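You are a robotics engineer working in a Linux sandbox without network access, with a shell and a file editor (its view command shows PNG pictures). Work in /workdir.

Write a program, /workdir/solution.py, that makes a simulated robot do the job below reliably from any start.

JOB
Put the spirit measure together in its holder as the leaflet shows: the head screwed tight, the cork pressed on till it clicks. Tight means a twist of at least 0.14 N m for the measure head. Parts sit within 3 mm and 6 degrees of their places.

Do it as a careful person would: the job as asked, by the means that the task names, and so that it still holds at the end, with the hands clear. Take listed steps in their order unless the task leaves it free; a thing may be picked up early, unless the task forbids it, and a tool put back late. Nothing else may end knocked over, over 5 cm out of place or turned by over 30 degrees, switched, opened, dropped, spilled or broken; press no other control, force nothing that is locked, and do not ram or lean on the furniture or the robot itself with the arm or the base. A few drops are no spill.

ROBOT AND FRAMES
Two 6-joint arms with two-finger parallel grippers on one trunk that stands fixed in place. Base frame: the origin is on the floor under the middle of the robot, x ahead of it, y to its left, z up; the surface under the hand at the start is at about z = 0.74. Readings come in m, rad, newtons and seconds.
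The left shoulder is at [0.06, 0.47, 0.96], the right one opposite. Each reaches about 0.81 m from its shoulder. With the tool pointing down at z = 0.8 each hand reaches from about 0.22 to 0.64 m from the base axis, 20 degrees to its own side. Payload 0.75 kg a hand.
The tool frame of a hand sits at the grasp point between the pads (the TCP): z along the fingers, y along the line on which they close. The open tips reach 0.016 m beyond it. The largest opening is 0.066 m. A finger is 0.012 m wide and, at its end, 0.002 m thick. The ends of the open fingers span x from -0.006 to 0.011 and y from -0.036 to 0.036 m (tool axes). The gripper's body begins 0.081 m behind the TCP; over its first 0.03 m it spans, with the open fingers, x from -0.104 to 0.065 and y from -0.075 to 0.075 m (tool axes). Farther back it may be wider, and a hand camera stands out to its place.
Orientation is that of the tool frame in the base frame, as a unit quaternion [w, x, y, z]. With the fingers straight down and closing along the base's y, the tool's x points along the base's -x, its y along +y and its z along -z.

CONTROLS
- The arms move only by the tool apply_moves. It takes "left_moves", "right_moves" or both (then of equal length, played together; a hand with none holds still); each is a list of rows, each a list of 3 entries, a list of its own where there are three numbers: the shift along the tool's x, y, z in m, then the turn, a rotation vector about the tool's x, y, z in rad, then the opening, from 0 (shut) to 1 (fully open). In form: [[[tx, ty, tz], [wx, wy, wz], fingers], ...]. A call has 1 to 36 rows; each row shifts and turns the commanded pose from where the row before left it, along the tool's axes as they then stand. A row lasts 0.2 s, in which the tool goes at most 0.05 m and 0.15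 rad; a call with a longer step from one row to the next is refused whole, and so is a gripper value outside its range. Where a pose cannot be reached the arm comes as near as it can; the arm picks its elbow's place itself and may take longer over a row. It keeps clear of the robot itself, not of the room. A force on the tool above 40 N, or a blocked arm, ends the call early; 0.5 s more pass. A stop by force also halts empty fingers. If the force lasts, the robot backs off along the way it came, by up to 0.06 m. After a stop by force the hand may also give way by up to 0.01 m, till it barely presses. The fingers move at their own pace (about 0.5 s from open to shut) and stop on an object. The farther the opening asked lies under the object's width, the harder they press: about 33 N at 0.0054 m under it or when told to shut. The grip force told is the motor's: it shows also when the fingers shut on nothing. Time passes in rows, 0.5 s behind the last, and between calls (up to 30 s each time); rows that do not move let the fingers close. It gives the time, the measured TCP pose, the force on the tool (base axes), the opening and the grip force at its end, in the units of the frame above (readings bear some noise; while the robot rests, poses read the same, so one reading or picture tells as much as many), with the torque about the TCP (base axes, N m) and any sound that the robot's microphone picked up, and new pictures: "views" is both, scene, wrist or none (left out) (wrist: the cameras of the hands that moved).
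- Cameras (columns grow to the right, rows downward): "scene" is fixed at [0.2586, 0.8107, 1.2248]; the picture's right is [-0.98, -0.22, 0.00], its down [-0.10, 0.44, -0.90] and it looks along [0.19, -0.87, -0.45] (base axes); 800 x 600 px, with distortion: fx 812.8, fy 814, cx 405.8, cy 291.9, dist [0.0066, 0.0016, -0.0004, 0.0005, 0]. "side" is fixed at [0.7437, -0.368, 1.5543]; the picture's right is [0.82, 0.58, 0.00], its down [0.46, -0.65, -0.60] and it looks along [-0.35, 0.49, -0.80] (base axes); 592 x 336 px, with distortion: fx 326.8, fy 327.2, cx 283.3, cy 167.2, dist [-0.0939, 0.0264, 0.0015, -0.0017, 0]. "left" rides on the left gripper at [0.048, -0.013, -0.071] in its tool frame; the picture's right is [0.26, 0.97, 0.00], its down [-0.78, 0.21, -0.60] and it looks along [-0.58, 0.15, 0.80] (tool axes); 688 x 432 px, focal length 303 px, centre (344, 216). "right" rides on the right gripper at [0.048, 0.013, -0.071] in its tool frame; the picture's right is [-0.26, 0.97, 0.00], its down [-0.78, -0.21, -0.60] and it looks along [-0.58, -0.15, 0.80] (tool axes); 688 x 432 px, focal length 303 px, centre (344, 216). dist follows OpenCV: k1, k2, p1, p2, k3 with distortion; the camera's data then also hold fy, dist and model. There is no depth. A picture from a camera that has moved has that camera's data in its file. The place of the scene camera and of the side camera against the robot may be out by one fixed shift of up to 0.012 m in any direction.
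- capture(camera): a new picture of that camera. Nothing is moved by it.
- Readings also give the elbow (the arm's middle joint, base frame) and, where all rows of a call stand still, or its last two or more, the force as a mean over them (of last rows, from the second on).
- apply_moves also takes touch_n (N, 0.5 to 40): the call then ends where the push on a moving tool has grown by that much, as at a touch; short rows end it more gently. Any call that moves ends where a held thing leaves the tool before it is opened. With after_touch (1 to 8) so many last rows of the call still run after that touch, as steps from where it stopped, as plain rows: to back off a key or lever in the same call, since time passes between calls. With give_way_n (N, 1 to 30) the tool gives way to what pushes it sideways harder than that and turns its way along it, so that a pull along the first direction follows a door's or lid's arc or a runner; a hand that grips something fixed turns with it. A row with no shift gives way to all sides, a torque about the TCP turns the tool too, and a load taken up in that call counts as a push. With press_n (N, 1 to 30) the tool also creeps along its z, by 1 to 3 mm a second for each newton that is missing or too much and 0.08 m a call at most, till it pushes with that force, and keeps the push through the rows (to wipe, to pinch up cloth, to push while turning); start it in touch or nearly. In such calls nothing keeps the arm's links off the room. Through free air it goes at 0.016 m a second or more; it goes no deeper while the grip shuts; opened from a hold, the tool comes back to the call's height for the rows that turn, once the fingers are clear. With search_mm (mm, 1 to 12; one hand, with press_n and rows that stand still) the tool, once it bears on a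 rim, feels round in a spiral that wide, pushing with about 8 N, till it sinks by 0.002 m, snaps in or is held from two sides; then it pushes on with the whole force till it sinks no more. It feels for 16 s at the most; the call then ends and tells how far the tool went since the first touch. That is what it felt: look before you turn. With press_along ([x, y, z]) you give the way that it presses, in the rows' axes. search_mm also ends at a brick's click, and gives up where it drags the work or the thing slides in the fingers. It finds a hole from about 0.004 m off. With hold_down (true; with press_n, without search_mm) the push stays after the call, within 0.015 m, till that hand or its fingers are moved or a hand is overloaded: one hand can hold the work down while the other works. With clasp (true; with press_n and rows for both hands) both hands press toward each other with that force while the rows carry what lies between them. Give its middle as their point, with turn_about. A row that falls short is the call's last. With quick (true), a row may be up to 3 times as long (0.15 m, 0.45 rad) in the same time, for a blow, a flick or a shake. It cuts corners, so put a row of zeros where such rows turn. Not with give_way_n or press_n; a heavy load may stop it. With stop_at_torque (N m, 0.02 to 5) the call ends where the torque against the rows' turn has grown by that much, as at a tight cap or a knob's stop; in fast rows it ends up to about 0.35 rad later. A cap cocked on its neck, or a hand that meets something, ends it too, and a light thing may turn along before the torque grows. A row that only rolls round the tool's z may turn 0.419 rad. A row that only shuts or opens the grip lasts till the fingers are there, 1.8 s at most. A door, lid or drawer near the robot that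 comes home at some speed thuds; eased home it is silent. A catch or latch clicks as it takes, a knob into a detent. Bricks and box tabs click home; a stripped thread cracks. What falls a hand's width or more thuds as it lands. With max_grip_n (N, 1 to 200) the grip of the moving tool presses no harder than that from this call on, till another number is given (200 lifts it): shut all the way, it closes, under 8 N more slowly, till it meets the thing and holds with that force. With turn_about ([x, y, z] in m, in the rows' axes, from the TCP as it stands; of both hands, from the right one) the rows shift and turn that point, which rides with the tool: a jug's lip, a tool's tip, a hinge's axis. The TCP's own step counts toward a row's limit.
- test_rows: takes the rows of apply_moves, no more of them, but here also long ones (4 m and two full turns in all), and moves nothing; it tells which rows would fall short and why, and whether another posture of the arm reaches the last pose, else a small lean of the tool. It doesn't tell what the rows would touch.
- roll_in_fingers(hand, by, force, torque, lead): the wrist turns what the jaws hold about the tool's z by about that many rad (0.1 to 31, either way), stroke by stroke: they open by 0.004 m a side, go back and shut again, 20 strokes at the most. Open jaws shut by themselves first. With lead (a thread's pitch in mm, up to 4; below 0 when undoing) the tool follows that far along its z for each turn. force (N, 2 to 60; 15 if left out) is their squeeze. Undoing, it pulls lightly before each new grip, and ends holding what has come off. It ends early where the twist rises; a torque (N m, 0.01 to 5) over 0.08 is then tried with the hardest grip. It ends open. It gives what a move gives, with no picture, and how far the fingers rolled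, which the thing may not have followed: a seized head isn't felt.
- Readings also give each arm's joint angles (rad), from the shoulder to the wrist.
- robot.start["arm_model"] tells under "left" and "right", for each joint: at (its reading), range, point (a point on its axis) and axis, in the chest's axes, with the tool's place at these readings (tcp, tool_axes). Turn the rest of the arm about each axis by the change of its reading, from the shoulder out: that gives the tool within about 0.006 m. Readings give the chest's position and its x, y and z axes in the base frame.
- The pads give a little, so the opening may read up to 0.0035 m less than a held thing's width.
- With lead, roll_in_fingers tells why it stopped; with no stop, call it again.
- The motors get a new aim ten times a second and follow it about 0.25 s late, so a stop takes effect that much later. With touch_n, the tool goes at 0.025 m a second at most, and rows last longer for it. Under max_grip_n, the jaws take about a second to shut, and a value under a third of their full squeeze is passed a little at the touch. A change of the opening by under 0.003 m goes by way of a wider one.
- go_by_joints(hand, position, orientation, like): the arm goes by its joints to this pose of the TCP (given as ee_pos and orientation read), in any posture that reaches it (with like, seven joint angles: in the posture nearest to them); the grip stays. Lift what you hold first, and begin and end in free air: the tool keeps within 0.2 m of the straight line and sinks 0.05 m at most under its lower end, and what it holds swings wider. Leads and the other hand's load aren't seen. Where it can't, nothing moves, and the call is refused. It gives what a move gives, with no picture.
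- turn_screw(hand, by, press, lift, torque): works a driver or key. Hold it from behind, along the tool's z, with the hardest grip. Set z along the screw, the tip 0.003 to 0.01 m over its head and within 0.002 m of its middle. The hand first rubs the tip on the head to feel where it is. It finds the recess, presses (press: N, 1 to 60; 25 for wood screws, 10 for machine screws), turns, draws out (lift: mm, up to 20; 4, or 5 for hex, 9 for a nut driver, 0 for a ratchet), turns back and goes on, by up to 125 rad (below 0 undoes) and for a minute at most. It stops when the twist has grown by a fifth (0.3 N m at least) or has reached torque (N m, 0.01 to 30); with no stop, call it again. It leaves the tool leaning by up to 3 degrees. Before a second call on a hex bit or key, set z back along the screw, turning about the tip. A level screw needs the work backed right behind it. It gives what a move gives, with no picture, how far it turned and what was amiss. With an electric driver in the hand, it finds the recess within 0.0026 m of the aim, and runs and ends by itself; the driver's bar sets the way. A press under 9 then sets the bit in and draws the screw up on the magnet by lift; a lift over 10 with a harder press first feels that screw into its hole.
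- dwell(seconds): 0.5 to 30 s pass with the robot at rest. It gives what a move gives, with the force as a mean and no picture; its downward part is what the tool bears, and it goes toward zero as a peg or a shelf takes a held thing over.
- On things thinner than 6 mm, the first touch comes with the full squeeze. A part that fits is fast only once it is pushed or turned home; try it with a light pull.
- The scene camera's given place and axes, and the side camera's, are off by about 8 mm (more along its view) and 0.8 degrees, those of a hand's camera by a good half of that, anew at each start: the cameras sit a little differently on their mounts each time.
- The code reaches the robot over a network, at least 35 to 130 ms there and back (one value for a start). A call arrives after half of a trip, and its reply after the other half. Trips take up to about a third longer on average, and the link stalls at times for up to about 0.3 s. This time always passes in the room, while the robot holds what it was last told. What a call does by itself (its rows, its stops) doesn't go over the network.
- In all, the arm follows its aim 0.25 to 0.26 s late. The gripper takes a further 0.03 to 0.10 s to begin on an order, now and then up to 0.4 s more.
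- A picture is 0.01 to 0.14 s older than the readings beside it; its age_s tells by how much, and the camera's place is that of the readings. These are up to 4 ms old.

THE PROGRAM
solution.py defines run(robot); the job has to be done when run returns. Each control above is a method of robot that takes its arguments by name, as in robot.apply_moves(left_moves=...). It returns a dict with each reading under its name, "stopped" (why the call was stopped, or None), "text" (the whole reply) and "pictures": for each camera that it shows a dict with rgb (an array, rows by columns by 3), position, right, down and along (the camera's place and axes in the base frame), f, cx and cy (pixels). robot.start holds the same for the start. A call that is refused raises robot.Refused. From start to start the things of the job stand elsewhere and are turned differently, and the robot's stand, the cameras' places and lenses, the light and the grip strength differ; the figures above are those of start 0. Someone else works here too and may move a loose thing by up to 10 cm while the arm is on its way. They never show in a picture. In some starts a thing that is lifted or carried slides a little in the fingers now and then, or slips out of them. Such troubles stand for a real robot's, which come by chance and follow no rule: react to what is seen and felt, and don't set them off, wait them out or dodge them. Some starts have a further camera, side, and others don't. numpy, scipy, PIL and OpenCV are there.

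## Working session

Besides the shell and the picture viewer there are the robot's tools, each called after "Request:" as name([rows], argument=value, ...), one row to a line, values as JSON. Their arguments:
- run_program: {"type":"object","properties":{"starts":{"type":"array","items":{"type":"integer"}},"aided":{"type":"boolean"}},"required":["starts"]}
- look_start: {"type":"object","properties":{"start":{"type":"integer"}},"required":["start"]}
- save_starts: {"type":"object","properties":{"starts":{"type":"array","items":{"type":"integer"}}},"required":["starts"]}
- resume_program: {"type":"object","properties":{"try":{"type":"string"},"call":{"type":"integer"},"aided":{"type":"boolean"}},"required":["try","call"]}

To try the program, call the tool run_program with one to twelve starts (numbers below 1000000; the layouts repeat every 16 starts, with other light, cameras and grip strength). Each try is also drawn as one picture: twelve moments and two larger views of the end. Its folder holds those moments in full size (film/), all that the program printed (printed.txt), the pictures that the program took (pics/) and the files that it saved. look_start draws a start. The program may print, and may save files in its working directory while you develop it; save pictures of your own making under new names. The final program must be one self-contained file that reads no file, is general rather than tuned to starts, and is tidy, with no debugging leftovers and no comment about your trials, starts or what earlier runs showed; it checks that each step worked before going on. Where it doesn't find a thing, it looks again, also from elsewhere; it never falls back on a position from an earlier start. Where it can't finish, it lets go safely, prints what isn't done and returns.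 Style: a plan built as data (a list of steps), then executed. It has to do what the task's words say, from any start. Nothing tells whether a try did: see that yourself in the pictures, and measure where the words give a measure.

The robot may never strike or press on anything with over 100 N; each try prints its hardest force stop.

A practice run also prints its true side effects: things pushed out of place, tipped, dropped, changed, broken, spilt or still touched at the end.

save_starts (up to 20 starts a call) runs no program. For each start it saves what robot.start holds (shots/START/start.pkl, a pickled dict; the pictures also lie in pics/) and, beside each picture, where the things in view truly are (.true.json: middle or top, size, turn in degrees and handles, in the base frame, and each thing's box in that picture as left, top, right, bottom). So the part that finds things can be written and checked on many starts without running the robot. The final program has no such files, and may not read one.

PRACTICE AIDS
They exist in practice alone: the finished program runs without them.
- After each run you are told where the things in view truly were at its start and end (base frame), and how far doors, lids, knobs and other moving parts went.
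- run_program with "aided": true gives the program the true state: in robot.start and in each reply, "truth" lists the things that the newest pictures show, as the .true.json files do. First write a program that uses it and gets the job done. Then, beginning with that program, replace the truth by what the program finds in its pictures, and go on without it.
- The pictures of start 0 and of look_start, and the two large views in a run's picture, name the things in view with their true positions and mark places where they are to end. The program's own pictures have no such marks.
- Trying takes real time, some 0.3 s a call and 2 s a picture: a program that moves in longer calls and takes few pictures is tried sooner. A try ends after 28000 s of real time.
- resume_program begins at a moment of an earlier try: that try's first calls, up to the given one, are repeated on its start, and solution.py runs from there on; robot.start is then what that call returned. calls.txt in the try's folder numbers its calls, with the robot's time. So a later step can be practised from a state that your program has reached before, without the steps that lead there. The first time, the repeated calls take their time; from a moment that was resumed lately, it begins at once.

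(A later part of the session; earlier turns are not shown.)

```bash
cd /workdir; cat src/00*.py src/10*.py src/20*.py
```

```text
"""Assemble the spirit measure in its holder.

The arms first calibrate themselves on the holder, which is screwed to the table.
Every part is found, gripped, lined up and checked by fitting its outline to pictures.
Lengths are in metres, except in the tables of shapes, which are in millimetres.
"""
import copy
import functools
from dataclasses import dataclass

import cv2
import numpy as np
from scipy.optimize import least_squares
from scipy.spatial import cKDTree

MM = 1e-3
TABLE = 0.74
SIDES = ("left", "right")
UP = np.array([0.0, 0.0, 1.0])
TCP = np.zeros(3)


class Trouble(Exception):
    """A step did not work out."""


class Lost(Trouble):
    """A part is not where it should be; `near` is where it was last."""

    def __init__(self, name, near):
        super().__init__(f"the {name} is not where it should be")
        self.name, self.near = name, near
# ---------------------------------------------------------------- geometry

def pose(rotation=None, position=(0, 0, 0)):
    out = np.eye(4)
    out[:3, 3] = position
    if rotation is not None:
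        out[:3, :3] = rotation
    return out


def shifted(frame, by):
    return pose(frame[:3, :3], frame[:3, 3] + by)


def inverse(frame):
    return pose(frame[:3, :3].T, -frame[:3, :3].T @ frame[:3, 3])


def apply(frame, points):
    return points @ frame[:3, :3].T + frame[:3, 3]


def rotation(vector):
    return cv2.Rodrigues(np.array(vector, float))[0]


def rotation_vector(matrix):
    axis = np.array([matrix[2, 1] - matrix[1, 2], matrix[0, 2] - matrix[2, 0], matrix[1, 0] - matrix[0, 1]]) / 2
    sine, cosine = norm(axis), (np.trace(matrix) - 1) / 2
    if sine < 1e-6:
        return axis if cosine > 0 else cv2.Rodrigues(matrix)[0].ravel()
    return axis * np.arctan2(sine, cosine) / sine


def twist(x):
    """The pose given by a shift x[:3] and a rotation vector x[3:6]."""
    return pose(rotation(x[3:6]), x[:3])


def between(a, b, share):
    turn = rotation(share * rotation_vector(a[:3, :3].T @ b[:3, :3]))
    return pose(a[:3, :3] @ turn, a[:3, 3] + share * (b[:3, 3] - a[:3, 3]))


def apart(a, b):
    """The distance and the angle between two poses."""
    return norm(a[:3, 3] - b[:3, 3]), norm(rotation_vector(a[:3, :3].T @ b[:3, :3]))


def about_y(angle):
    c, s = np.cos(angle), np.sin(angle)
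    return np.array([[c, 0, s], [0, 1, 0], [-s, 0, c]])


def about_z(angle):
    c, s = np.cos(angle), np.sin(angle)
    return np.array([[c, -s, 0], [s, c, 0], [0, 0, 1]])


def pointing(heading, tilt):
    """The tool's orientation with level jaws, tilted from straight down toward a heading."""
    return about_z(heading) @ about_y(np.pi - tilt)


def norm(vector):
    return float(np.linalg.norm(vector))


def unit(vectors):
    return vectors / (np.linalg.norm(vectors, axis=-1, keepdims=True) + 1e-12)


def wrap(angle, period=2 * np.pi):
    return (angle + period / 2) % period - period / 2


def bearing(vector):
    return float(np.arctan2(vector[1], vector[0]))


def slopes_of(function, x):
    value = function(x)
    return np.array([function(x + 1e-6 * axis) - value for axis in np.eye(len(x))]).T / 1e-6
# ---------------------------------------------------------------- the arms

UPPER_ARM = np.array([0.05955, 0.0, 0.3])
FOREARM = 0.3
HAND = 0.1997
OPENING = 0.066
LOWEST = np.array([-2.0, -1.2, 0.62, -2.3, 0.3, -2.8])
HIGHEST = np.array([2.0, 1.14, 2.7, 2.3, 2.05, 2.8])
BACKLASH = np.array([2.5, 17.0, 6.5, 2.5, 4.0, 2.5]) * 1e-3
DROOP = np.array([0.0, -16.0, -4.0, 0.0, -4.0, 0.0]) * 1e-3
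STIFFNESS = np.array([43.0, 265.0, 227.0, 10.4, 37.0, 10.4])


def links(q):
    """The elbow, the wrist and the tool's pose, from the shoulder, at the joint angles q."""
    upper = about_z(q[0]) @ about_y(q[1])
    fore = upper @ about_y(q[2])
    hand = fore @ about_z(q[3]) @ about_y(q[4]) @ about_z(q[5])
    elbow = upper @ UPPER_ARM
    wrist = elbow + fore[:, 2] * FOREARM
    return elbow, wrist, pose(hand, wrist + hand[:, 2] * HAND)


def forward(q):
    return links(q)[2]


def backward(tool):
    """The joint angles for a tool pose given from the shoulder; out of reach the elbow is straight."""
    wrist = tool[:3, 3] - tool[:3, 2] * HAND
    upper, crook = norm(UPPER_ARM), np.arctan2(UPPER_ARM[0], UPPER_ARM[2])
    bend = np.arccos(np.clip((wrist @ wrist - upper ** 2 - FOREARM ** 2) / (2 * upper * FOREARM), -1, 1))
    lean = np.arctan2(norm(wrist[:2]), wrist[2]) - np.arctan2(FOREARM * np.sin(bend), upper + FOREARM * np.cos(bend))
    hand = (about_z(bearing(wrist)) @ about_y(lean + bend)).T @ tool[:3, :3]
    return np.array([bearing(wrist), lean - crook, bend + crook, bearing(hand[:, 2]),
                     np.arccos(np.clip(hand[2, 2], -1, 1)), np.arctan2(hand[2, 1], -hand[2, 0])])


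def leeway(q):
    """How far, in radians, the joints are inside their comfortable range."""
    return float(min((q - LOWEST).min(), (HIGHEST - q).min()))


class Arm:
    """One arm: where its hand truly is, and moves that make up for the friction in its joints.

    `errors` holds the joints' offsets, the misplacement of the arm's foot and that of its camera.
    `load` names the part in the hand, and `held` is its pose in the tool's frame.
    """

    def __init__(self, robot, side):
        self.robot, self.side = robot, side
        self.shoulder = np.add(robot.start["chest position"], robot.start["arm_model"][side]["point"][1])
        self.errors = np.zeros(18)
        self.partner = self.view = self.load = self.load_width = self.held = None
        self.read(robot.start)
        self.aim = forward(self.q + DROOP)
        self.jaws = min(self.width, OPENING)
        self.mount = inverse(shifted(self.reading, self.shoulder)) @ camera_pose(robot.start["pictures"][side])

    def read(self, reply):
        self.reply = reply
        angles = np.delete(reply[self.side + "_joint angles"], 2) * ([-1, 1, 1, -1, 1, -1] if self.side == "left" else 1)
        self.reading = pose(forward(angles)[:3, :3], reply[self.side + "_ee_pos"] - self.shoulder)
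        self.q = backward(self.reading)
        self.width = reply[self.side + "_grip_width"]

    def tool_at(self, q, errors=None):
        errors = self.errors if errors is None else errors
        return shifted(twist(errors[6:12]) @ forward(q + errors[:6]), self.shoulder)

    def camera_in_tool(self, errors=None):
        return self.mount @ twist((self.errors if errors is None else errors)[12:])

    def camera_at(self, q, errors=None):
        return self.tool_at(q, errors) @ self.camera_in_tool(errors)

    def joints_for(self, tool):
        return backward(inverse(twist(self.errors[6:12])) @ shifted(tool, -self.shoulder)) - self.errors[:6]

    @property
    def tool(self):
        return self.tool_at(self.q)

    @property
    def force(self):
        return np.array(self.reply[self.side + "_contact_force"])

    @property
    def lead(self):
        """How far each joint's command is ahead of it; the joint sticks until that exceeds its backlash."""
        return backward(self.aim) - DROOP - self.q

    def send(self, aims, jaws=None, free=True, **options):
        """Play commanded poses. In free air, what the joints then did tells where the command truly is."""
        self.jaws = self.jaws if jaws is None else float(np.clip(jaws, 0, OPENING))
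        rows, before = [], self.q
        for aim in aims:
            start = self.aim
            distance, angle = apart(start, aim)
            count = int(max(distance / 0.045, angle / 0.14)) + 1
            for k in range(1, count + 1):
                goal = aim if k == count else between(start, aim, k / count)
                step = inverse(self.aim) @ goal
                step = np.round(np.r_[step[:3, 3], rotation_vector(step[:3, :3])], 4)
                rows.append([step[:3].tolist(), step[3:].tolist(), self.jaws / OPENING])
                self.aim = self.aim @ twist(step)
        for k in range(0, len(rows), 36):
            self.read(self.robot.apply_moves(**{self.side + "_moves": rows[k:k + 36]}, **options))
            self.partner.read(self.reply)
            stopped = self.reply["stopped"] or "out of reach" in self.reply["text"]
            if stopped:
                log("STOP", self.side, self.reply["stopped"], [l for l in self.reply["text"].split("\n") if "reach" in l])  #D
                self.aim = forward(self.q + DROOP)
            if self.load:
                self.check_load(stopped)
            if stopped:
                return False
        if free:
            lead, moved = self.lead, self.q - before
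            trust = np.clip(moved * np.sign(lead) / 0.02, 0, 1)
            lead = np.clip(lead + trust * (np.sign(lead) * BACKLASH - lead), -BACKLASH, BACKLASH)
            self.aim = forward(self.q + DROOP + lead)
        return True

    def check_load(self, wait):
        if wait:
            self.read(self.robot.dwell(seconds=1.0))
        if self.width < self.load_width - 0.004:
            name, self.load = self.load, None
            raise Lost(name, self.tool[:3, 3])

    def follow(self, path, **options):
        """Go through joint angles, leading each joint by its friction."""
        aims, q, lead = [], self.q, self.lead
        for goal in path:
            lead = np.where(np.abs(goal - q) > 5e-4, np.sign(goal - q) * BACKLASH, lead)
            aims.append(forward(goal + DROOP + lead))
            q = goal
        return self.send(aims + aims[-1:], **options)

    def slide(self, goal, point, step=0.006, **options):
        """Take a point of the tool straight to a goal. The command only shifts, as that moves the hand most evenly."""
        start, aim, q, aims = apply(self.tool, point), self.aim, self.q, []
        offset = q + np.clip(self.lead, -BACKLASH, BACKLASH) - backward(aim)
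        count = int(norm(goal - start) / step) + 1
        for k in range(count):
            for _ in range(40):
                command = backward(aim) + offset
                rest = np.clip(q, command - BACKLASH, command + BACKLASH)
                miss = start + (goal - start) * (k + 1) / count - apply(self.tool_at(rest), point)
                if norm(miss) < 0.1 * MM:
                    break
                aim = shifted(aim, 0.8 * miss)
            if norm(miss) > 0.003:
                raise Trouble(f"the {self.side} arm does not reach that far")
            aims.append(aim)
            q = rest
        return self.send(aims, **options)

    def creep(self, goal, point, way, within):
        """Bring a point of the tool to a goal in free air, along a way in ever shorter steps, correcting across it."""
        owed = 0.0
        for attempt in range(14):
            here = apply(self.tool, point)
            gap = (goal - here) @ way
            across = goal - here - way * gap
            if abs(gap) < 1.5 * MM and norm(across) < within * (1 + attempt / 14):
                return True
            ahead = min(gap * (0.6 if gap > 0.006 else 0.4), 0.025)
            if owed > 0.014 or not self.slide(here + 0.75 * across + way * ahead, point):
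                log("  creep blocked", round(gap * 1e3, 1))  #D
                break
            gone = (apply(self.tool, point) - here) @ way
            owed = 0.0 if gone > 0.4 * ahead else owed + ahead - gone
        return False

    def settle(self, goal, point, within):
        """Nudge a point of the tool until it hangs right over a goal, by less than 3 mm."""
        for attempt in range(30):
            miss = goal + UP * 1.5 * MM - apply(self.tool, point)
            if abs(miss[2]) < 1.5 * MM and norm(miss[:2]) < within * (1 + attempt / 30):
                break
            self.slide(apply(self.tool, point) + miss * (0.7, 0.7, 0.5), point)
        log("  settle", attempt, np.round(miss * 1e3, 1))  #D

    def pushing(self, aim, point, force):
        """A commanded pose, changed so that a point of the tool pushes with some more force."""
        return forward(backward(aim) + force @ slopes_of(lambda q: apply(forward(q), point), self.q) / STIFFNESS)

    def grip(self, jaws, force=200):
        self.send([self.aim] * 3, jaws=jaws, free=False, max_grip_n=force)
```

```bash
cd /workdir; cat src/30*.py src/40*.py
```

```text
# ---------------------------------------------------------------- pictures and outlines

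WIRE_RADIUS = 0.6 * MM


def camera_pose(shot):
    left, _, right = np.linalg.svd(np.array([shot["right"], shot["down"], shot["along"]]).T)
    return pose(left @ right, shot["position"])


def sample(image, pixels, outside=0.0):
    """The image's values at an array of (column, row) places."""
    count = pixels.size // 2
    places = np.zeros((count // 256 + 1, 256, 2), np.float32)
    places.reshape(-1, 2)[:count] = np.clip(pixels.reshape(-1, 2), -99, 9999)
    values = cv2.remap(image, places, None, cv2.INTER_LINEAR, borderValue=(outside,) * 4)
    return values.reshape((-1,) + image.shape[2:])[:count].reshape(pixels.shape[:-1] + image.shape[2:])


def lattice(*axes):
    return np.stack(np.meshgrid(*axes, indexing="ij"), -1).reshape(-1, len(axes)).astype(float)


def span(reach, step):
    return np.arange(-round(reach / step), round(reach / step) + 1) * step


class Picture:
    """A picture, its camera's pose, and how near the robot itself comes at each pixel."""

    def __init__(self, shot):
        self.focal = np.float32([shot["f"], shot.get("fy", shot["f"])])
        self.centre = np.float32([shot["cx"], shot["cy"]]) - 0.5
        rgb = np.ascontiguousarray(shot["rgb"])
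        if "dist" in shot:
            lens = np.vstack([np.c_[np.diag(self.focal), self.centre], UP])
            rgb = cv2.undistort(rgb, lens, np.array(shot["dist"], float))
        self.image = cv2.GaussianBlur(rgb.astype(np.float32), (0, 0), 0.7)
        self.pose = camera_pose(shot)
        self.cover = np.full(rgb.shape[:2], 9.0, np.float32)
        self.arm, self.postures, self.maps = None, {}, {}

    def pixels(self, seen):
        """Pixels of points given in the camera's frame."""
        return seen[..., :2] / np.maximum(seen[..., 2:], 0.005) * self.focal + self.centre

    def shows(self, seen):
        return (seen[..., 2] > 0.02) & (sample(self.cover, self.pixels(seen), -999.0) > seen[..., 2])

    def update(self):
        """Set the camera's pose, and what the robot hides, by the arms' present calibration."""
        if self.arm:
            self.pose = self.arm.camera_at(self.q)
        self.cover[:], self.maps = 9.0, {}
        for arm, (q, jaws) in self.postures.items():
            self.hide_behind(apply(arm.tool_at(q), hand_hulls(arm.side, jaws)))
            if arm is not self.arm:
                self.hide_behind(limb_hulls(arm, q))
        return self

    @property
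    def q(self):
        return self.postures[self.arm][0]

    def moved(self, camera):
        """The same picture, taken to be from another pose of its camera."""
        other = copy.copy(self)
        other.pose = camera
        return other

    def masked(self, hulls=(), robot=True):
        """The same picture with more of it hidden, or with the robot in plain view."""
        other = copy.copy(self)
        other.cover, other.maps = np.where(robot, self.cover, np.float32(9)), {}
        other.hide_behind(hulls)
        return other

    def hide_behind(self, hulls):
        for hull in hulls:
            seen = apply(inverse(self.pose), hull)
            if seen[:, 2].min() > 0.004:
                mask = np.zeros(self.cover.shape, np.uint8)
                corners = cv2.convexHull(np.clip(self.pixels(seen), -5000, 5000).astype(np.int32))
                cv2.fillConvexPoly(mask, corners, 1)
                cv2.polylines(mask, [corners], True, 1, 5)
                np.minimum(self.cover, seen[:, 2].min(), out=self.cover, where=mask > 0)

    def directions(self, blur):
        """At each pixel, the direction of the edges nearby as a doubled angle, and whether the robot leaves it free."""
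        if blur not in self.maps:
            gx, gy = (cv2.Sobel(self.image, -1, *order, scale=1 / 8) for order in ((1, 0), (0, 1)))
            doubled = np.dstack([(gx * gx - gy * gy).sum(2), 2 * (gx * gy).sum(2)])
            strength, free = np.hypot(doubled[..., :1], doubled[..., 1:]), self.cover[..., None] > 8
            spread = cv2.GaussianBlur(free * np.dstack([doubled, strength]) / (strength + 40), (0, 0), blur)
            self.maps = {blur: free * np.dstack([spread[..., :2] / (spread[..., 2:] + 0.25), free])}
        return self.maps[blur]

    def edges(self, pixels, normals, reach):
        """How far along its normal each pixel is from the likeliest edge, and how clear that edge is."""
        along = span(reach + 2, 0.5)
        sideways = normals[:, ::-1] * [1, -1]
        strips = sample(self.image, pixels[:, None, None] + along[:, None, None] * normals[:, None, None]
                        + np.array([-1.5, 0, 1.5])[:, None] * sideways[:, None, None])
        across = np.linalg.norm((strips[:, 3:] - strips[:, :-3]).mean(2), axis=2) / 1.5
        skew = np.linalg.norm(strips[:, 2:-2, 2] - strips[:, 2:-2, 0], axis=2) / 3
        middle, places = across[:, 1:-1], along[2:-3] + 0.25
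        peak = (middle >= across[:, :-2]) & (middle > across[:, 2:]) & (middle > 2 * skew[:, 1:])
        clarity = peak * middle ** 2 / (middle ** 2 + 16)
        best, rows = (clarity * np.exp(-0.5 * (places / (0.6 * reach)) ** 2)).argmax(1), np.arange(len(pixels))
        a, b, c = (across[rows, best + k] for k in range(3))
        return places[best] + np.clip(0.25 * (a - c) / np.minimum(a - 2 * b + c, -1e-6), -0.5, 0.5), clarity[rows, best]


class Shape:
    """A thing's form in its own frame, given in millimetres.

    profile: (radius, height) round a turned part; rings (radius, height), sides (radius, height,
    radius, height), lines and wires (points along them): the edges that show; faces: parallelograms that hide;
    solids: (half length, half width, bottom, top) of boxes, or (radius, bottom, top) of cylinders.
    """

    def __init__(self, profile=(), rings=(), sides=(), lines=(), wires=(), faces=(), solids=()):
        profile = np.reshape(profile, (-1, 2)) * MM
        self.cones = np.c_[profile[:-1], profile[1:]]
        self.rings = np.reshape(rings, (-1, 2)) * MM
        self.sides = np.reshape(sides, (-1, 4)) * MM
        self.lines = np.reshape(lines, (-1, 2, 3)) * MM
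        self.wires = [np.multiply(wire, MM) for wire in wires]
        faces = np.reshape(faces, (-1, 3, 3)) * MM
        u, v = faces[:, 1] - faces[:, 0], faces[:, 2] - faces[:, 0]
        self.corners, self.flatten = faces[:, 0], np.linalg.inv(np.stack([u, v, np.cross(u, v)], 1))
        self.solids = [np.multiply(solid, MM) for solid in solids]

    def outline(self, eye, spacing):
        """Points and directions along all edges, hidden or not, for an eye in the thing's frame."""
        lines, facing, points, directions = list(self.lines), bearing(eye), [], []
        for r0, z0, r1, z1 in self.sides:
            cosine = (r0 + (r1 - r0) * (eye[2] - z0) / (z1 - z0)) / (norm(eye[:2]) + 1e-9)
            for sign in (-1, 1) if abs(cosine) < 1 else ():
                lines.append(np.array([[r0, 0, z0], [r1, 0, z1]]) @ about_z(facing + sign * np.arccos(cosine)).T)
        for a, b in lines:
            count = max(1, round(norm(b - a) / spacing))
            points.append(a + np.outer((np.arange(count) + 0.5) / count, b - a))
            directions.append(np.tile(unit(b - a), (count, 1)))
        for radius, z in self.rings:
            angles = facing + np.linspace(0, 2 * np.pi, max(8, int(2 * np.pi * radius / spacing)), endpoint=False)
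            points.append(np.c_[radius * np.cos(angles), radius * np.sin(angles), np.full(len(angles), z)])
            directions.append(np.c_[-np.sin(angles), np.cos(angles), 0 * angles])
        for wire in self.wires:
            every = max(1, round(spacing / norm(wire[1] - wire[0])))
            along, ways = wire[::every], unit(np.gradient(wire, axis=0))[::every]
            points += [along + sign * WIRE_RADIUS * unit(np.cross(ways, eye - along)) for sign in (-1, 1)]
            directions += [ways, ways]
        return np.vstack(points), np.vstack(directions)

    def hides(self, points, eye):
        """Which points the thing hides from the eye."""
        rays, hidden = eye - points, np.zeros(len(points), bool)
        least = 0.6 * MM / np.linalg.norm(rays, axis=1)
        with np.errstate(all="ignore"):
            r0, z0, r1, z1 = self.cones.T[..., None]
            z1 = z1 + 2e-5 * (z1 == z0)
            slope = (r1 - r0) / (z1 - z0)
            radius = r0 + slope * (points[:, 2] - z0)
            a = (rays[:, :2] ** 2).sum(1) - (slope * rays[:, 2]) ** 2
            b = (points[:, :2] * rays[:, :2]).sum(1) - radius * slope * rays[:, 2]
            root = np.sqrt(b * b - a * ((points[:, :2] ** 2).sum(1) - radius ** 2))
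            for t in ((-b - root) / a, (root - b) / a):
                share = (points[:, 2] + t * rays[:, 2] - z0) / (z1 - z0)
                hidden |= ((t > least) & (t < 1) & (share > 0) & (share < 1)).any(0)
            start, way = (points - self.corners[:, None]) @ self.flatten, rays @ self.flatten
            t = -start[..., 2] / way[..., 2]
            hit = start[..., :2] + t[..., None] * way[..., :2]
            return hidden | ((t > least) & (t < 1) & (np.abs(hit - 0.5) < 0.5).all(2)).any(0)

    def distance(self, points):
        """How far points in the thing's frame are from it."""
        nearest = np.full(len(points), 9.0)
        for *half, bottom, top in self.solids:
            level = np.abs(points[:, :2]) if len(half) == 2 else np.hypot(points[:, :1], points[:, 1:2])
            out = np.c_[level - half, np.maximum(bottom - points[:, 2], points[:, 2] - top)]
            nearest = np.minimum(nearest, np.linalg.norm(np.maximum(out, 0), axis=1) + np.minimum(out.max(1), 0))
        return nearest

    def clouds(self):
        """Points round each of the solids."""
        clouds = []
        for *half, bottom, top in self.solids:
            level = (lattice([-1, 1], np.linspace(-1, 1, 7)) * half if len(half) == 2 else
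                     np.array([about_z(angle)[:2, 0] for angle in np.arange(12) * np.pi / 6]) * half)
            clouds.append(np.vstack([np.c_[level, np.full(len(level), z)] for z in np.linspace(bottom, top, 3)]))
        return clouds


class Sight:
    """A shape as one picture should show it; `frame` and the frames of `others` are in the camera's."""

    def __init__(self, picture, shape, frame, others=()):
        self.picture, self.shape, self.frame, self.others = picture, shape, frame, others

    def trace(self, spacing=4, everywhere=False):
        """Find the visible points of the outline, their pixels and their normals."""
        eye = inverse(self.frame)[:3, 3]
        points, directions = self.shape.outline(eye, spacing * norm(eye) / self.picture.focal[0])
        seen = apply(self.frame, points)
        keep = (everywhere | self.picture.shows(seen)) & ~self.shape.hides(points, eye)
        for shape, frame in self.others:
            keep[keep] = ~shape.hides(apply(inverse(frame), seen[keep]), inverse(frame)[:3, 3])
        self.points, self.seen = points[keep], seen[keep]
        self.pixels = self.picture.pixels(self.seen)
        ahead = self.picture.pixels(apply(self.frame, self.points + 1e-4 * directions[keep]))
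        self.normals = unit(ahead - self.pixels)[:, ::-1] * [-1, 1]
        return self

    def match(self, shifts, blur):
        """For many shifts in the camera's frame: the outline's summed agreement with the edges, and its points in view."""
        x, y = self.normals.T
        weights = np.zeros((len(x), 3, 2), np.float32)
        weights[:, 0, 0], weights[:, 1, 0], weights[:, 2, 1] = x * x - y * y, 2 * x * y, 1
        seen, maps, sums = self.seen.astype(np.float32), self.picture.directions(blur), []
        for batch in np.array_split(shifts.astype(np.float32), len(shifts) * len(seen) // 100000 + 1):
            values = sample(maps, self.picture.pixels(batch[:, None] + seen))
            sums.append(values.reshape(len(batch), -1) @ weights.reshape(-1, 2))
        return np.vstack(sums).T


def fit(sights, sigma, reaches, start=None):
    """Find the x, near zero within sigma, for which the outlines sights(x) lie on the pictures' edges.

    Gives x, its information matrix, and for each sight the points on an edge and the points in view.
    """
    prior = np.diag(1 / np.square(sigma))
    x = np.zeros(len(prior)) if start is None else np.array(start, float)
    for reach in reaches:
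        nudged, rows = [sights(x + 1e-6 * axis) for axis in np.eye(len(x))], []
        for k, sight in enumerate(sights(x)):
            picture = sight.trace().picture
            moves = np.array([picture.pixels(apply(other[k].frame, sight.points)) for other in nudged]) - sight.pixels
            rows.append(((moves * sight.normals).sum(2).T / 1e-6, *picture.edges(sight.pixels, sight.normals, reach)))
        slopes, offsets, clarity = (np.concatenate(column) for column in zip(*rows))
        step, scale = np.zeros(len(x)), max(0.5, reach / 4)
        for _ in range(4):
            weights = clarity / (scale ** 2 + (offsets - slopes @ step) ** 2) / 4
            information = slopes.T @ (slopes * weights[:, None]) + prior
            step = np.linalg.solve(information, slopes.T @ (weights * offsets) - prior @ x)
        x = x + step
    tally = np.array([((clear * (np.abs(off - slope @ step) < 0.9)).sum(), len(off)) for slope, off, clear in rows])
    return x, information, tally


def share(tally):
    """The part of an outline that lies on edges; few points in view count for little."""
    hits, points = np.reshape(tally, (-1, 2)).sum(0)
    return hits / (points + 8)
# ---------------------------------------------------------------- what things look like

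def rectangle(a, b, z):
    corners = [(-a, -b, z), (a, -b, z), (a, b, z), (-a, b, z)]
    return list(zip(corners, corners[1:] + corners[:1]))


def block_lines(a, b, bottom, top):
    return rectangle(a, b, bottom) + rectangle(a, b, top) + [(p, p[:2] + (top,)) for p, _ in rectangle(a, b, bottom)]


def walls(a, b, bottom, top):
    return [(p, q, p[:2] + (top,)) for p, q in rectangle(a, b, bottom)]


def lid(a, b, z):
    return [((-a, -b, z), (a, -b, z), (-a, b, z))]


def coil(radius, bottom, top, turns):
    """Points along a spring's wire, which has a flat turn at each end."""
    t = np.arange(-0.9, turns + 0.9, 1 / 64)
    return np.c_[radius * np.cos(2 * np.pi * t), radius * np.sin(2 * np.pi * t), np.interp(t, [0, turns], [bottom, top])]


def finger_edges(sign):
    lines = [((7.5, 0, 17.1), (-0.5, 0, 17.1)), ((-2.1, 0.1, 15.1), (-26, 6.8, -50)), ((8.6, 2.6, 16), (14.3, 15, -12.5))]
    return Shape(lines=np.multiply(lines, [1, sign, 1]))


FINGER_EDGES = {sign: finger_edges(sign) for sign in (-1, 1)}
FINGER_SECTIONS = [(17, -1.5, 8.5, 0, 2.2), (2, -7, 11.5, 1.5, 8.7), (-14, -13, 15, 3, 15.7), (-30, -19, 19, 4.5, 23),
                   (-41, -23, 27, 5.5, 29), (-54, -28, 29, 7, 33), (-70, -32, 22, 9, 35)]
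HAND_BOXES = [((-33, 23), (-75, 75), (-101, -69)), ((-108, -30), (-23, 23), (-142, -102)),
              ((-36, 30), (-28, 28), (-215, -101))]

SHAPES = {
    "holder": Shape(
        lines=rectangle(28.7, 53.7, 7.6) + block_lines(14.5, 37.5, 8, 20) + rectangle(9.5, 32.5, 18) + rectangle(9.5, 32.5, 8),
        faces=lid(28.7, 53.7, 7.6) + walls(14.5, 37.5, 8, 20) + walls(11.5, 34.5, 8, 20) + walls(9.5, 32.5, 8, 18),
        solids=[(29, 54, 0, 9), (14.5, 37.5, 0, 20)]),
    "board": Shape(
        lines=rectangle(99.7, 34.7, 7.7), faces=lid(99.7, 34.7, 7.7), solids=[(100, 35, 0, 8), (72, 8, 0, 21)]),
    "leaflet": Shape(
        lines=[((0, -210, 0), (0, 210, 0)), ((193, -210, 265), (193, 210, 265)),
               ((0, -210, 0), (193, -210, 265)), ((0, 210, 0), (193, 210, 265))],
        faces=[((0, -210, 0), (0, 210, 0), (193, -210, 265))]),
    "body": Shape(
        profile=[(5.8, 10), (5.8, 24), (24, 40), (24, 55), (22.5, 55), (21.7, 46), (9, 46), (9, 93.6), (7.6, 93.6), (7, 46)],
        rings=[(24.1, 40.2), (24, 55), (22.5, 55.2), (9, 93.6), (7.6, 93.7)], sides=[(24.1, 40, 24.1, 55), (9, 56, 9, 93.6)],
        lines=block_lines(9, 32, 0, 10), faces=lid(9, 32, 10) + walls(9, 32, 0, 10),
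        solids=[(9, 32, 0, 10), (24, 26, 56), (9, 0, 94)]),
    "spring": Shape(
        rings=[(5.6, 0.3), (5.6, 21.7)], sides=[(5.5, 0, 5.5, 22)], solids=[(5.8, 0, 22)]),
    "coil": Shape(wires=[coil(5.1, 0.6, 21.4, 5.5)]),
    "plunger": Shape(
        profile=[(0, 0), (2.6, 0), (2.6, 12), (5.8, 14), (5.8, 45), (5.1, 45.6), (0, 45.6)],
        rings=[(2.5, 0.1), (5.8, 14), (5.1, 45.6)], sides=[(2.7, 0, 2.7, 12), (5.85, 14, 5.85, 45)],
        solids=[(2.6, 0, 13), (5.8, 13, 46)]),
    "seal": Shape(
        profile=[(9.7, 0.4), (20.5, 0.4), (20.6, 4.6), (9.7, 4.5), (9.7, 0.4)],
        rings=[(20.5, 0.4), (20.7, 4.8), (9.7, 4.5), (9.7, 0.4)], sides=[(20.6, 0.4, 20.6, 4.8)], solids=[(21, 0, 5)]),
    "chamber": Shape(
        rings=[(21, 0.2), (21, 35.8), (17.8, 35.8)], sides=[(21, 0, 21, 36)], solids=[(21, 0, 36)]),
    "head": Shape(
        profile=[(0, 0.7), (25, 0.7), (25.3, 6), (25.3, 21), (25, 23.5), (23, 25.6), (6.6, 25.6), (6.6, 49.5), (5.2, 51), (0, 51)],
        rings=[(25, 0.7), (25, 23.5), (23.1, 25.6), (6.7, 49.5), (5.2, 51)], sides=[(25.4, 6, 25.4, 21), (6.7, 26, 6.7, 49.5)],
        solids=[(25.5, 0, 26), (6.5, 0, 51)]),
    "cork": Shape(
        profile=[(6.9, 0), (12.3, 0), (12.3, 9), (9.8, 24), (6.9, 24), (6.9, 0)],
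        rings=[(12.3, 0.1), (9.8, 24), (6.9, 24)], sides=[(12.3, 0, 12.3, 9), (12.3, 9, 9.8, 24)], solids=[(12.5, 0, 24)]),
}

# Where a thing's colour shows (radius, height), its brightness, warmth and greenness as logarithms, and their spread.
TINTS = {
    "board": ((26, 8), (5.35, 0.07, 0), (0.4, 0.2, 0.1)),
    "spring": ((2, 11), (4.5, -0.05, 0), (0.6, 0.18, 0.1)),
    "plunger": ((2, 30), (4.2, 0.65, 0.27), (0.8, 0.35, 0.12)),
    "seal": ((15.5, 4), (4.4, 1.2, -0.48), (0.7, 0.4, 0.2)),
    "chamber": ((10, 18), (4.65, -0.25, 0), (0.7, 0.35, 0.15)),
    "head": ((14, 14), (3.4, 0, -0.03), (0.6, 0.25, 0.15)),
    "cork": ((8, 9), (4.4, 0.6, 0.05), (0.6, 0.25, 0.1)),
}
RADIUS = {"body": 0.02, "spring": 0.006, "plunger": 0.006, "seal": 0.021, "chamber": 0.021, "head": 0.025, "cork": 0.012}
HEIGHT = {name: max(solid[-1] for solid in SHAPES[name].solids) for name in RADIUS}
PEG_SPACING, PEG_HEIGHT = 0.061, 0.018


def hand_hulls(side, jaws):
    """The hand as convex pieces, each given by eight corners in the tool's frame."""
    rims = [lattice(section[1:3], np.add(section[3:], jaws / MM / 2), section[:1]) for section in FINGER_SECTIONS]
    fingers = [np.vstack(pair) * [1, sign, 1] for sign in (-1, 1) for pair in zip(rims, rims[1:])]
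    camera = ((38, 66), (-29, -1) if side == "left" else (1, 29), (-98, -67))
    boxes = [np.vstack([lattice(x, y, [end]) for end in z]) for x, y, z in HAND_BOXES + [camera]]
    return np.array(fingers + boxes) * MM


def fill(hull, spacing):
    """Points on the surface of a convex piece."""
    cube = hull.reshape(2, 2, 2, 3)
    lengths = [np.linalg.norm(np.diff(cube, axis=k), axis=-1).max() for k in range(3)]
    steps = lattice(*[np.linspace(0, 1, int(length / spacing) + 2) for length in lengths])
    steps = steps[(steps % 1 == 0).any(1)]
    a, b, c = np.stack([1 - steps, steps], -1).transpose(1, 0, 2)
    return np.einsum("ni,nj,nk,ijkd->nd", a, b, c, cube)


@functools.lru_cache(maxsize=None)
def hand_cloud(side, jaws_mm):
    hulls = hand_hulls(side, jaws_mm * MM)
    return np.vstack([fill(hull, 0.024 if hull[:, 2].max() < -0.1 else 0.013) for hull in hulls])


def limb_hulls(arm, q):
    """The upper arm and the forearm as convex pieces in the room."""
    elbow, wrist, _ = links(q + arm.errors[:6])
    sideways, hulls = about_z(q[0] + arm.errors[0])[:, 1], []
    for a, b in ((0 * elbow, elbow), (elbow, wrist)):
        rim = lattice([-0.035, 0.035], [-0.04, 0.04]) @ np.array([np.cross(sideways, unit(b - a)), sideways])
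        ends = [rim + a + (b - a) * k / 6 for k in range(7)]
        hulls += [np.vstack(pair) for pair in zip(ends, ends[1:])]
    return apply(shifted(twist(arm.errors[6:12]), arm.shoulder), np.array(hulls))
```

```bash
cd /workdir; cat src/50*.py src/60*.py src/75*.py
```

```text
# ---------------------------------------------------------------- the work cell

PLATFORM_FRONT, PLATFORM_TOP = 0.19, 0.84
TALLEST = 0.1
NEAREST_LEAFLET = 0.6
LEAFLET_NORMAL = unit(np.array([-265.0, 0, 193.0]))
ARM_GAP = 0.045


def standing(x, y, yaw=0.0, height=0.0):
    return pose(about_z(yaw), (x, y, TABLE + height))


class Cell:
    """The two arms, what is known to stand where, and moves that keep clear of it all."""

    def __init__(self, robot):
        self.robot = robot
        self.arms = left, right = [Arm(robot, side) for side in SIDES]
        left.partner, right.partner = right, left
        self.places = {}
        self.built = ["holder"]
        self.surveyed = False
        self.random = np.random.default_rng(0)

    def picture(self, camera, shot=None):
        shot = shot or self.robot.capture(camera=camera)["pictures"][camera]
        picture = Picture(shot)
        for arm in self.arms:
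            q = arm.q
            if arm.side == camera:
                picture.arm, q = arm, backward(shifted(picture.pose @ inverse(arm.mount), -arm.shoulder))
            picture.postures[arm] = q, arm.width
        return picture.update()

    def distance(self, points, ignore=()):
        """How near points come to the furniture and to the things on it."""
        x, _, z = points.T
        nearest = np.maximum(x - PLATFORM_FRONT, z - PLATFORM_TOP).min()
        if "table" not in ignore:
            nearest = min(nearest, z.min() - TABLE - (0 if self.surveyed else TALLEST))
        if not self.surveyed:
            nearest = min(nearest, ((points - (NEAREST_LEAFLET, 0, TABLE)) @ LEAFLET_NORMAL).min())
        for name, frame in self.places.items():
            if name == "leaflet":
                local = apply(inverse(frame), points)
                gaps = np.c_[local @ LEAFLET_NORMAL, np.abs(local[:, 1]) - 0.215, local[:, 2] - 0.27]
                nearest = min(nearest, gaps.max(1).min())
            elif name not in ignore:
                near = points[np.linalg.norm(points - frame[:3, 3], axis=1) < nearest + 0.11]
                if len(near):
                    nearest = min(nearest, SHAPES[name].distance(apply(inverse(frame), near)).min())
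        return float(nearest)

    def hand_points(self, arm, tool):
        return apply(tool, hand_cloud(arm.side, round(max(arm.width, arm.jaws) / MM)))

    def arm_points(self, arm, q):
        tool = arm.tool_at(q)
        points = [self.hand_points(arm, tool), limb_hulls(arm, q)[:, 4:].reshape(-1, 3)]
        return np.vstack(points + ([apply(tool @ arm.held, cloud) for cloud in SHAPES[arm.load].clouds] if arm.load else []))

    def room(self, arm, q, partner):
        """The clearance of a whole arm and its load; `partner` is a tree of the other arm's points."""
        points = self.arm_points(arm, q)
        return min(self.distance(points), partner.query(points, distance_upper_bound=0.15)[0].min() - ARM_GAP)

    def partner_tree(self, arm):
        return cKDTree(self.arm_points(arm.partner, arm.partner.q))

    def home(self, arm):
        sign = np.sign(arm.shoulder[1])
        return arm.joints_for(pose(pointing(-0.3 * sign, 0.3), (0.36, 0.45 * sign, 1.02)))

    def routes(self, arm, goal):
        """Ways to joint angles, each a list of stations, the plain ones first."""
        def raised(q, by):
            return np.clip(arm.joints_for(shifted(arm.tool_at(q), by)), LOWEST, HIGHEST)

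        yield [goal]
        for height in (0.04, 0.08, 0.13):
            ends = [raised(q, UP * height) for q in (arm.q, goal)]
            yield from ([ends[1], goal], [ends[0], goal], ends + [goal])
        for _ in range(60):
            ends = [raised(q, self.random.uniform((-0.05, -0.04, 0), (0.02, 0.04, 0.12))) for q in (arm.q, goal)]
            middle = (ends[0] + ends[1]) / 2
            yield [ends[0], middle + self.random.uniform() * (self.home(arm) - middle), ends[1], goal]

    def path(self, arm, goal):
        """Joint angles along a way that is clear, the more so the farther it is from its ends."""
        partner = self.partner_tree(arm)
        ends = [(arm.tool_at(q)[:3, 3], self.room(arm, q, partner)) for q in (arm.q, goal)]

        def clear(q):
            here = arm.tool_at(q)[:3, 3]
            needed = min([0.03] + [room - 3 * MM + 0.15 * norm(here - end) for end, room in ends])
            return self.room(arm, q, partner) > needed

        for stations in self.routes(arm, goal):
            path = []
            for a, b in zip([arm.q] + stations, stations):
                distance, angle = apart(forward(a), forward(b))
                count = int(max(distance / 0.033, angle / 0.12, np.abs(b - a).max() / 0.12)) + 1
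                path += [a + (b - a) * (k + 1) / count for k in range(count)]
            if all(clear((a + b) / 2) and clear(b) for a, b in zip([arm.q] + path, path)):
                return path
        return None

    def travel(self, arm, goal, jaws=None):
        """Take an arm to joint angles, sending the other one home if it is in the way."""
        arm.jaws = arm.jaws if jaws is None else jaws
        for _ in range(3):
            path = self.room(arm, goal, self.partner_tree(arm)) > 0 and self.path(arm, goal)
            if not path:
                self.park(arm.partner)
                path = self.path(arm, goal)
            if not path:
                raise Trouble(f"the {arm.side} arm finds no clear way")
            if arm.follow(path) and apart(arm.tool, arm.tool_at(goal))[0] < 0.01:
                return
        raise Trouble(f"the {arm.side} arm does not get where it should")

    def park(self, arm):
        if np.abs(arm.q - self.home(arm)).max() > 0.1:
            arm.follow(self.path(arm, self.home(arm)) or [arm.q])

    def viewpoints(self, arm, target, distances, count=150, tilts=(0, 1.0), spread=0.0):
        """Joint angles with room to spare at which the camera has a point in view, clear of the fingers."""
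        camera, partner = arm.camera_in_tool(), self.partner_tree(arm)
        for _ in range(count):
            ray = unit(np.array([spread * self.random.uniform(-1, 1), -0.36, 1]))
            turn = pointing(bearing(target - arm.shoulder) + self.random.uniform(-1.5, 1.5), self.random.uniform(*tilts))
            turn = turn @ about_z(spread * self.random.uniform(-2, 2))
            q = arm.joints_for(pose(turn, target - turn @ apply(camera, ray * self.random.uniform(*distances))))
            if leeway(q) > 0.03 and self.room(arm, q, partner) > 0.03:
                yield q
# ---------------------------------------------------------------- finding things

TINT_AXES = np.array([[1 / 3, 1, -0.5], [1 / 3, 0, 1], [1 / 3, -1, -0.5]])


def sight_of(picture, name, frame, others=None):
    """A thing as a picture should show it, partly hidden by the `others` in front of it."""
    to_camera, eye = inverse(picture.pose), picture.pose[:3, 3]
    ray = unit(frame[:3, 3] - eye)
    near = [(SHAPES[other], to_camera @ place) for other, place in (others or {}).items()
            if other != name and other in RADIUS and norm(place[:3, 3] - eye - ray * (ray @ (place[:3, 3] - eye))) < 0.14]
    return Sight(picture, SHAPES[name], to_camera @ frame, near)


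def tint_match(name, frame, shifts, picture):
    """How well the colours at a thing's place suit it, from 0 to 1, for many shifts."""
    if name not in TINTS:
        return 1.0
    (radius, height), tint, spread = TINTS[name]
    probes = apply(frame, np.array([about_z(k * np.pi / 3) @ (radius, 0, height) for k in range(6)]) * MM)
    colours = sample(picture.image, picture.pixels(apply(inverse(picture.pose), shifts[:, None] + probes)))
    return np.exp(-0.5 * (((np.log(colours + 4) @ TINT_AXES - tint) / spread) ** 2).sum(2)).mean(1)


def scan(name, frame, shifts, pictures, blur, others=None):
    """How well a thing agrees with the pictures at each of many small shifts from a pose."""
    total, count = np.zeros(len(shifts)), 20
    some = frame[:3, 3] + shifts[::len(shifts) // 12 + 1]
    for picture in pictures:
        if name == "leaflet" or picture.shows(apply(inverse(picture.pose), some)).any():
            sight = sight_of(picture, name, frame, others).trace(2.5 * blur, True)
            if len(sight.points):
                agreement, points = sight.match(shifts @ picture.pose[:3, :3], blur)
                weight = min(1, 40 / len(sight.points))
                total += weight * agreement * (0.3 + 0.7 * tint_match(name, frame, shifts, picture))
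                count += weight * points
    return total / count


def peaks(candidates, count, spacing):
    """The best of (score, pose) pairs that lie well apart."""
    best = []
    for score, frame in sorted(candidates, key=lambda pair: -pair[0]):
        if len(best) < count and all(norm(frame[:3, 3] - other[:3, 3]) > spacing for other in best):
            best.append(frame)
    return best


def sweep(name, frames, reach, step, pictures, blur, others=None):
    """The best level shift from each of some poses, as (score, pose) pairs."""
    shifts = lattice(span(reach, step), span(reach, step), [0])
    scores = [scan(name, frame, shifts, pictures, blur, others) for frame in frames]
    return [(score.max(), shifted(frame, shifts[score.argmax()])) for score, frame in zip(scores, frames)]


def refine(name, frame, pictures, sigma, reaches, others=None):
    """Fit a thing's pose, starting from a guess; sigma is along and about its own axes.

    Gives the pose, its information matrix and the tally of its outline.
    """
    x, information, tally = fit(lambda x: [sight_of(p, name, frame @ twist(x), others) for p in pictures], sigma, reaches)
    return frame @ twist(x), information, tally


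def ground(places, name, points):
    """How high above the table a thing would stand at some points; not a number where there is no room for it."""
    heights = np.zeros(len(points))
    for other, place in places.items():
        local = apply(inverse(place), points)
        x, y = np.abs(local[:, :2].T)
        if other == name:
            continue
        if other == "leaflet":
            heights[(local[:, 0] > 0) & (y < 0.21)] = np.nan
        elif other in RADIUS:
            level = points * (1, 1, 0) + UP * middle(other, place)[2]
            heights[SHAPES[other].distance(apply(inverse(place), level)) < min(RADIUS.get(name, 0) - 0.004, 0.008)] = np.nan
        else:
            length, width, _, top = SHAPES[other].solids[0]
            on_peg = (other == "board") & (np.hypot(wrap(x, PEG_SPACING), y) < 0.012) & (x < length)
            heights[(x < length + 0.004) & (y < width + 0.004)] += 0.008 if name in RADIUS else np.nan
            heights[on_peg] += PEG_HEIGHT - top if name == "seal" else np.nan
    return heights


def middle(name, frame):
    return frame[:3, 3] + frame[:3, 2] * HEIGHT.get(name, 0) / 2


def silhouettes(places):
    """Convex pieces that cover the leaflet and the parts."""
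    hulls = [apply(frame, cloud) for name, frame in places.items() if name in RADIUS for cloud in SHAPES[name].clouds]
    if "leaflet" in places:
        for u, v in lattice(np.arange(4), np.arange(-3, 3)):
            hulls.append(apply(places["leaflet"], lattice([u, u + 1], [v, v + 1]) @ [[48.3, 0, 66.3], [0, 70, 0]] * MM))
    return hulls


def freedom(name):
    """How far a fit may shift and turn a thing that stands somewhere."""
    return [0.005] * 3 + [0.01, 0.01, 1e-4 if name in RADIUS and name != "body" else 0.1]


def judge(name, frame, pictures, places):
    """Fit a thing in each picture that shows it well. Gives (picture, pose, information, share) for each."""
    verdicts = []
    for picture in pictures:
        sight = sight_of(picture, name, frame, places).trace()
        whole = len(sight_of(picture, name, frame).trace(everywhere=True).points)
        if len(sight.points) > max(12, whole * (0.55 if name in RADIUS else 0.25)):
            start = sweep(name, [frame], 0.004, 0.001, [picture], 1.5, places)[0][1]
            fitted, information, tally = refine(name, start, [picture], freedom(name), [4, 3, 2, 2], places)
            tint = np.mean(tint_match(name, fitted, np.zeros((1, 3)), picture))
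            verdicts.append((picture, fitted, information, share(tally) * min(1, 0.5 + tint)))
    return verdicts


def upright_rests(name):
    turns = {"leaflet": span(0.36, 0.06), "board": np.arange(15) * np.pi / 15, "body": np.arange(4) * np.pi / 4}
    return [pose(about_z(turn)) for turn in turns.get(name, [0])]


def search(name, rests, centres, pictures, places):
    """The score and the pose of the likeliest place within 0.05 of some centres, for a thing that rests in one of some ways."""
    others = {other: frame for other, frame in places.items() if other != name}
    views = [picture.masked(silhouettes(others)) for picture in pictures]
    step = {"leaflet": 0.007, "board": 0.007, "body": 0.004, "head": 0.004, "seal": 0.004}.get(name, 0.0025)
    found, shifts = [], lattice(span(0.05, step), span(0.05, step), [0])
    for centre in centres:
        shifts[:, 2] = ground(others, name, shifts + (*centre, 0))
        free = shifts[np.isfinite(shifts[:, 2])]
        for rest in rests if len(free) else ():
            frame = standing(*centre) @ rest
            scores = scan(name, frame, free, views, max(2.0, step / 0.002))
            found.append((scores.max(), shifted(frame, free[scores.argmax()])))
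    best = []
    for frame in peaks(found, 6, 0.02):
        turns = span(0.8, 0.1) if name == "body" else span(0.12, 0.03) if name not in RADIUS else [0]
        frames = [pose(about_z(turn) @ frame[:3, :3], frame[:3, 3]) for turn in turns]
        frame = max(sweep(name, frames, 0.008, 0.002, views, 2.0), key=lambda pair: pair[0])[1]
        verdicts = judge(name, frame, pictures, others)
        best.append((sum(verdict[3] for verdict in verdicts) / (len(verdicts) + 0.3), frame))
    return max(best, key=lambda pair: pair[0], default=(0, None))
# ---------------------------------------------------------------- looking round

SEARCH_ORDER = ("leaflet", "board", "seal", "cork", "head", "plunger", "chamber", "body", "spring")
TILES = lattice(np.arange(0.3, 0.75, 0.1), np.arange(-0.45, 0.5, 0.1))
LEAFLET_TILES = lattice([0.62, 0.72], span(0.3, 0.1))
FOUND = 0.3


def view_quality(picture, camera, spots):
    """How well a camera at some pose, as hampered as in the picture, would show some spots."""
    seen = apply(inverse(camera), spots)
    shown = picture.shows(seen) & picture.shows(seen + 0.025 * camera[2, :3])
    return shown * np.clip((0.6 - np.linalg.norm(seen, axis=1)) / 0.25, 0, 1)


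def look_around(cell, tiles, pictures, most):
    """Take up to so many more pictures with each hand, until all the tiles have been seen well."""
    spots = (tiles[:, None] + lattice([-0.025, 0.025], [-0.025, 0.025])).reshape(-1, 2)
    spots = np.c_[spots, np.full(len(spots), TABLE)]
    coverage = sum((view_quality(picture, picture.pose, spots) for picture in pictures), np.zeros(len(spots)))
    for arm in sorted(cell.arms, key=lambda arm: norm(arm.tool[:2, 3] - tiles.mean(0))):
        own = (spots[:, 1] * np.sign(arm.shoulder[1]) > -0.05) | (len(tiles) < len(TILES))
        for _ in range(most):
            wanted = own * np.clip(2.5 - coverage, 0, None) ** 2
            if wanted.mean() < 0.15:
                break
            cell.park(arm.partner)
            targets = spots[cell.random.choice(len(spots), 12, p=wanted / wanted.sum())]
            options = [q for target in targets for q in cell.viewpoints(arm, target, (0.22, 0.38), 25, (-0.3, 0.7))]
            q = max(options, default=None,
                    key=lambda q: wanted @ view_quality(arm.view, arm.camera_at(q), spots) / (6 + np.abs(q - arm.q).max()))
            if q is not None:
                cell.travel(arm, q, OPENING)
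                pictures = pictures + [cell.picture(arm.side)]
                coverage += view_quality(pictures[-1], pictures[-1].pose, spots)
    return pictures


def survey(cell):
    """Calibrate the arms and find everything on the table."""
    calibration = Calibration(cell)
    calibration.run()
    for arm in cell.arms:
        arm.view = calibration.views_of(arm)[-1]
    pictures = look_around(cell, TILES, [], 5)
    for name in SEARCH_ORDER:
        tiles = LEAFLET_TILES if name == "leaflet" else TILES
        score, frame = search(name, upright_rests(name), tiles, pictures, cell.places)
        log("search", name, score)  #D
        if score > FOUND:
            cell.places[name] = frame
    for name in cell.places:
        if name != "leaflet":
            calibration.add_landmark(name, pictures)
    calibration.solve()
    cell.surveyed = True
    for name in RADIUS:
        if name not in cell.places:
            find_again(cell, name, None)


def rests(name):
    """The ways in which a part can rest on the table, by kind."""
    lying = {"body": (0.009, 0.3), "spring": (0.0057, 0), "plunger": (0.0058, 0), "chamber": (0.021, 0), "cork": (0.0125, 0)}
    kinds = [upright_rests(name)]
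    if name in lying:
        height, lean = lying[name]
        flat = pose(about_y(np.pi / 2 - lean), UP * height) @ pose(None, -UP * HEIGHT[name] / 2 * (lean == 0))
        kinds.append([pose(about_z(turn)) @ flat for turn in np.arange(18) * np.pi / 9])
    return kinds


def find_again(cell, name, near):
    """Look for a part that isn't where it was thought to be: round that place first, then all over the table."""
    cell.places.pop(name, None)
    around = [] if near is None else [near[:2] + lattice(span(0.1, 0.1), span(0.1, 0.1))]
    for tiles in around + [TILES, TILES]:
        cell.surveyed = False
        try:
            pictures = look_around(cell, tiles, [], 3 if len(tiles) < len(TILES) else 5)
        finally:
            cell.surveyed = True
        results = [search(name, kind, tiles, pictures, cell.places) for kind in rests(name)]
        score, frame = max(results, key=lambda pair: pair[0])
        log("find again", name, [r[0] for r in results], None if frame is None else frame[:3, 2:].T)  #D
        if score > FOUND:
            cell.places[name] = frame
            return
    raise Trouble(f"the {name} is not to be seen")
```

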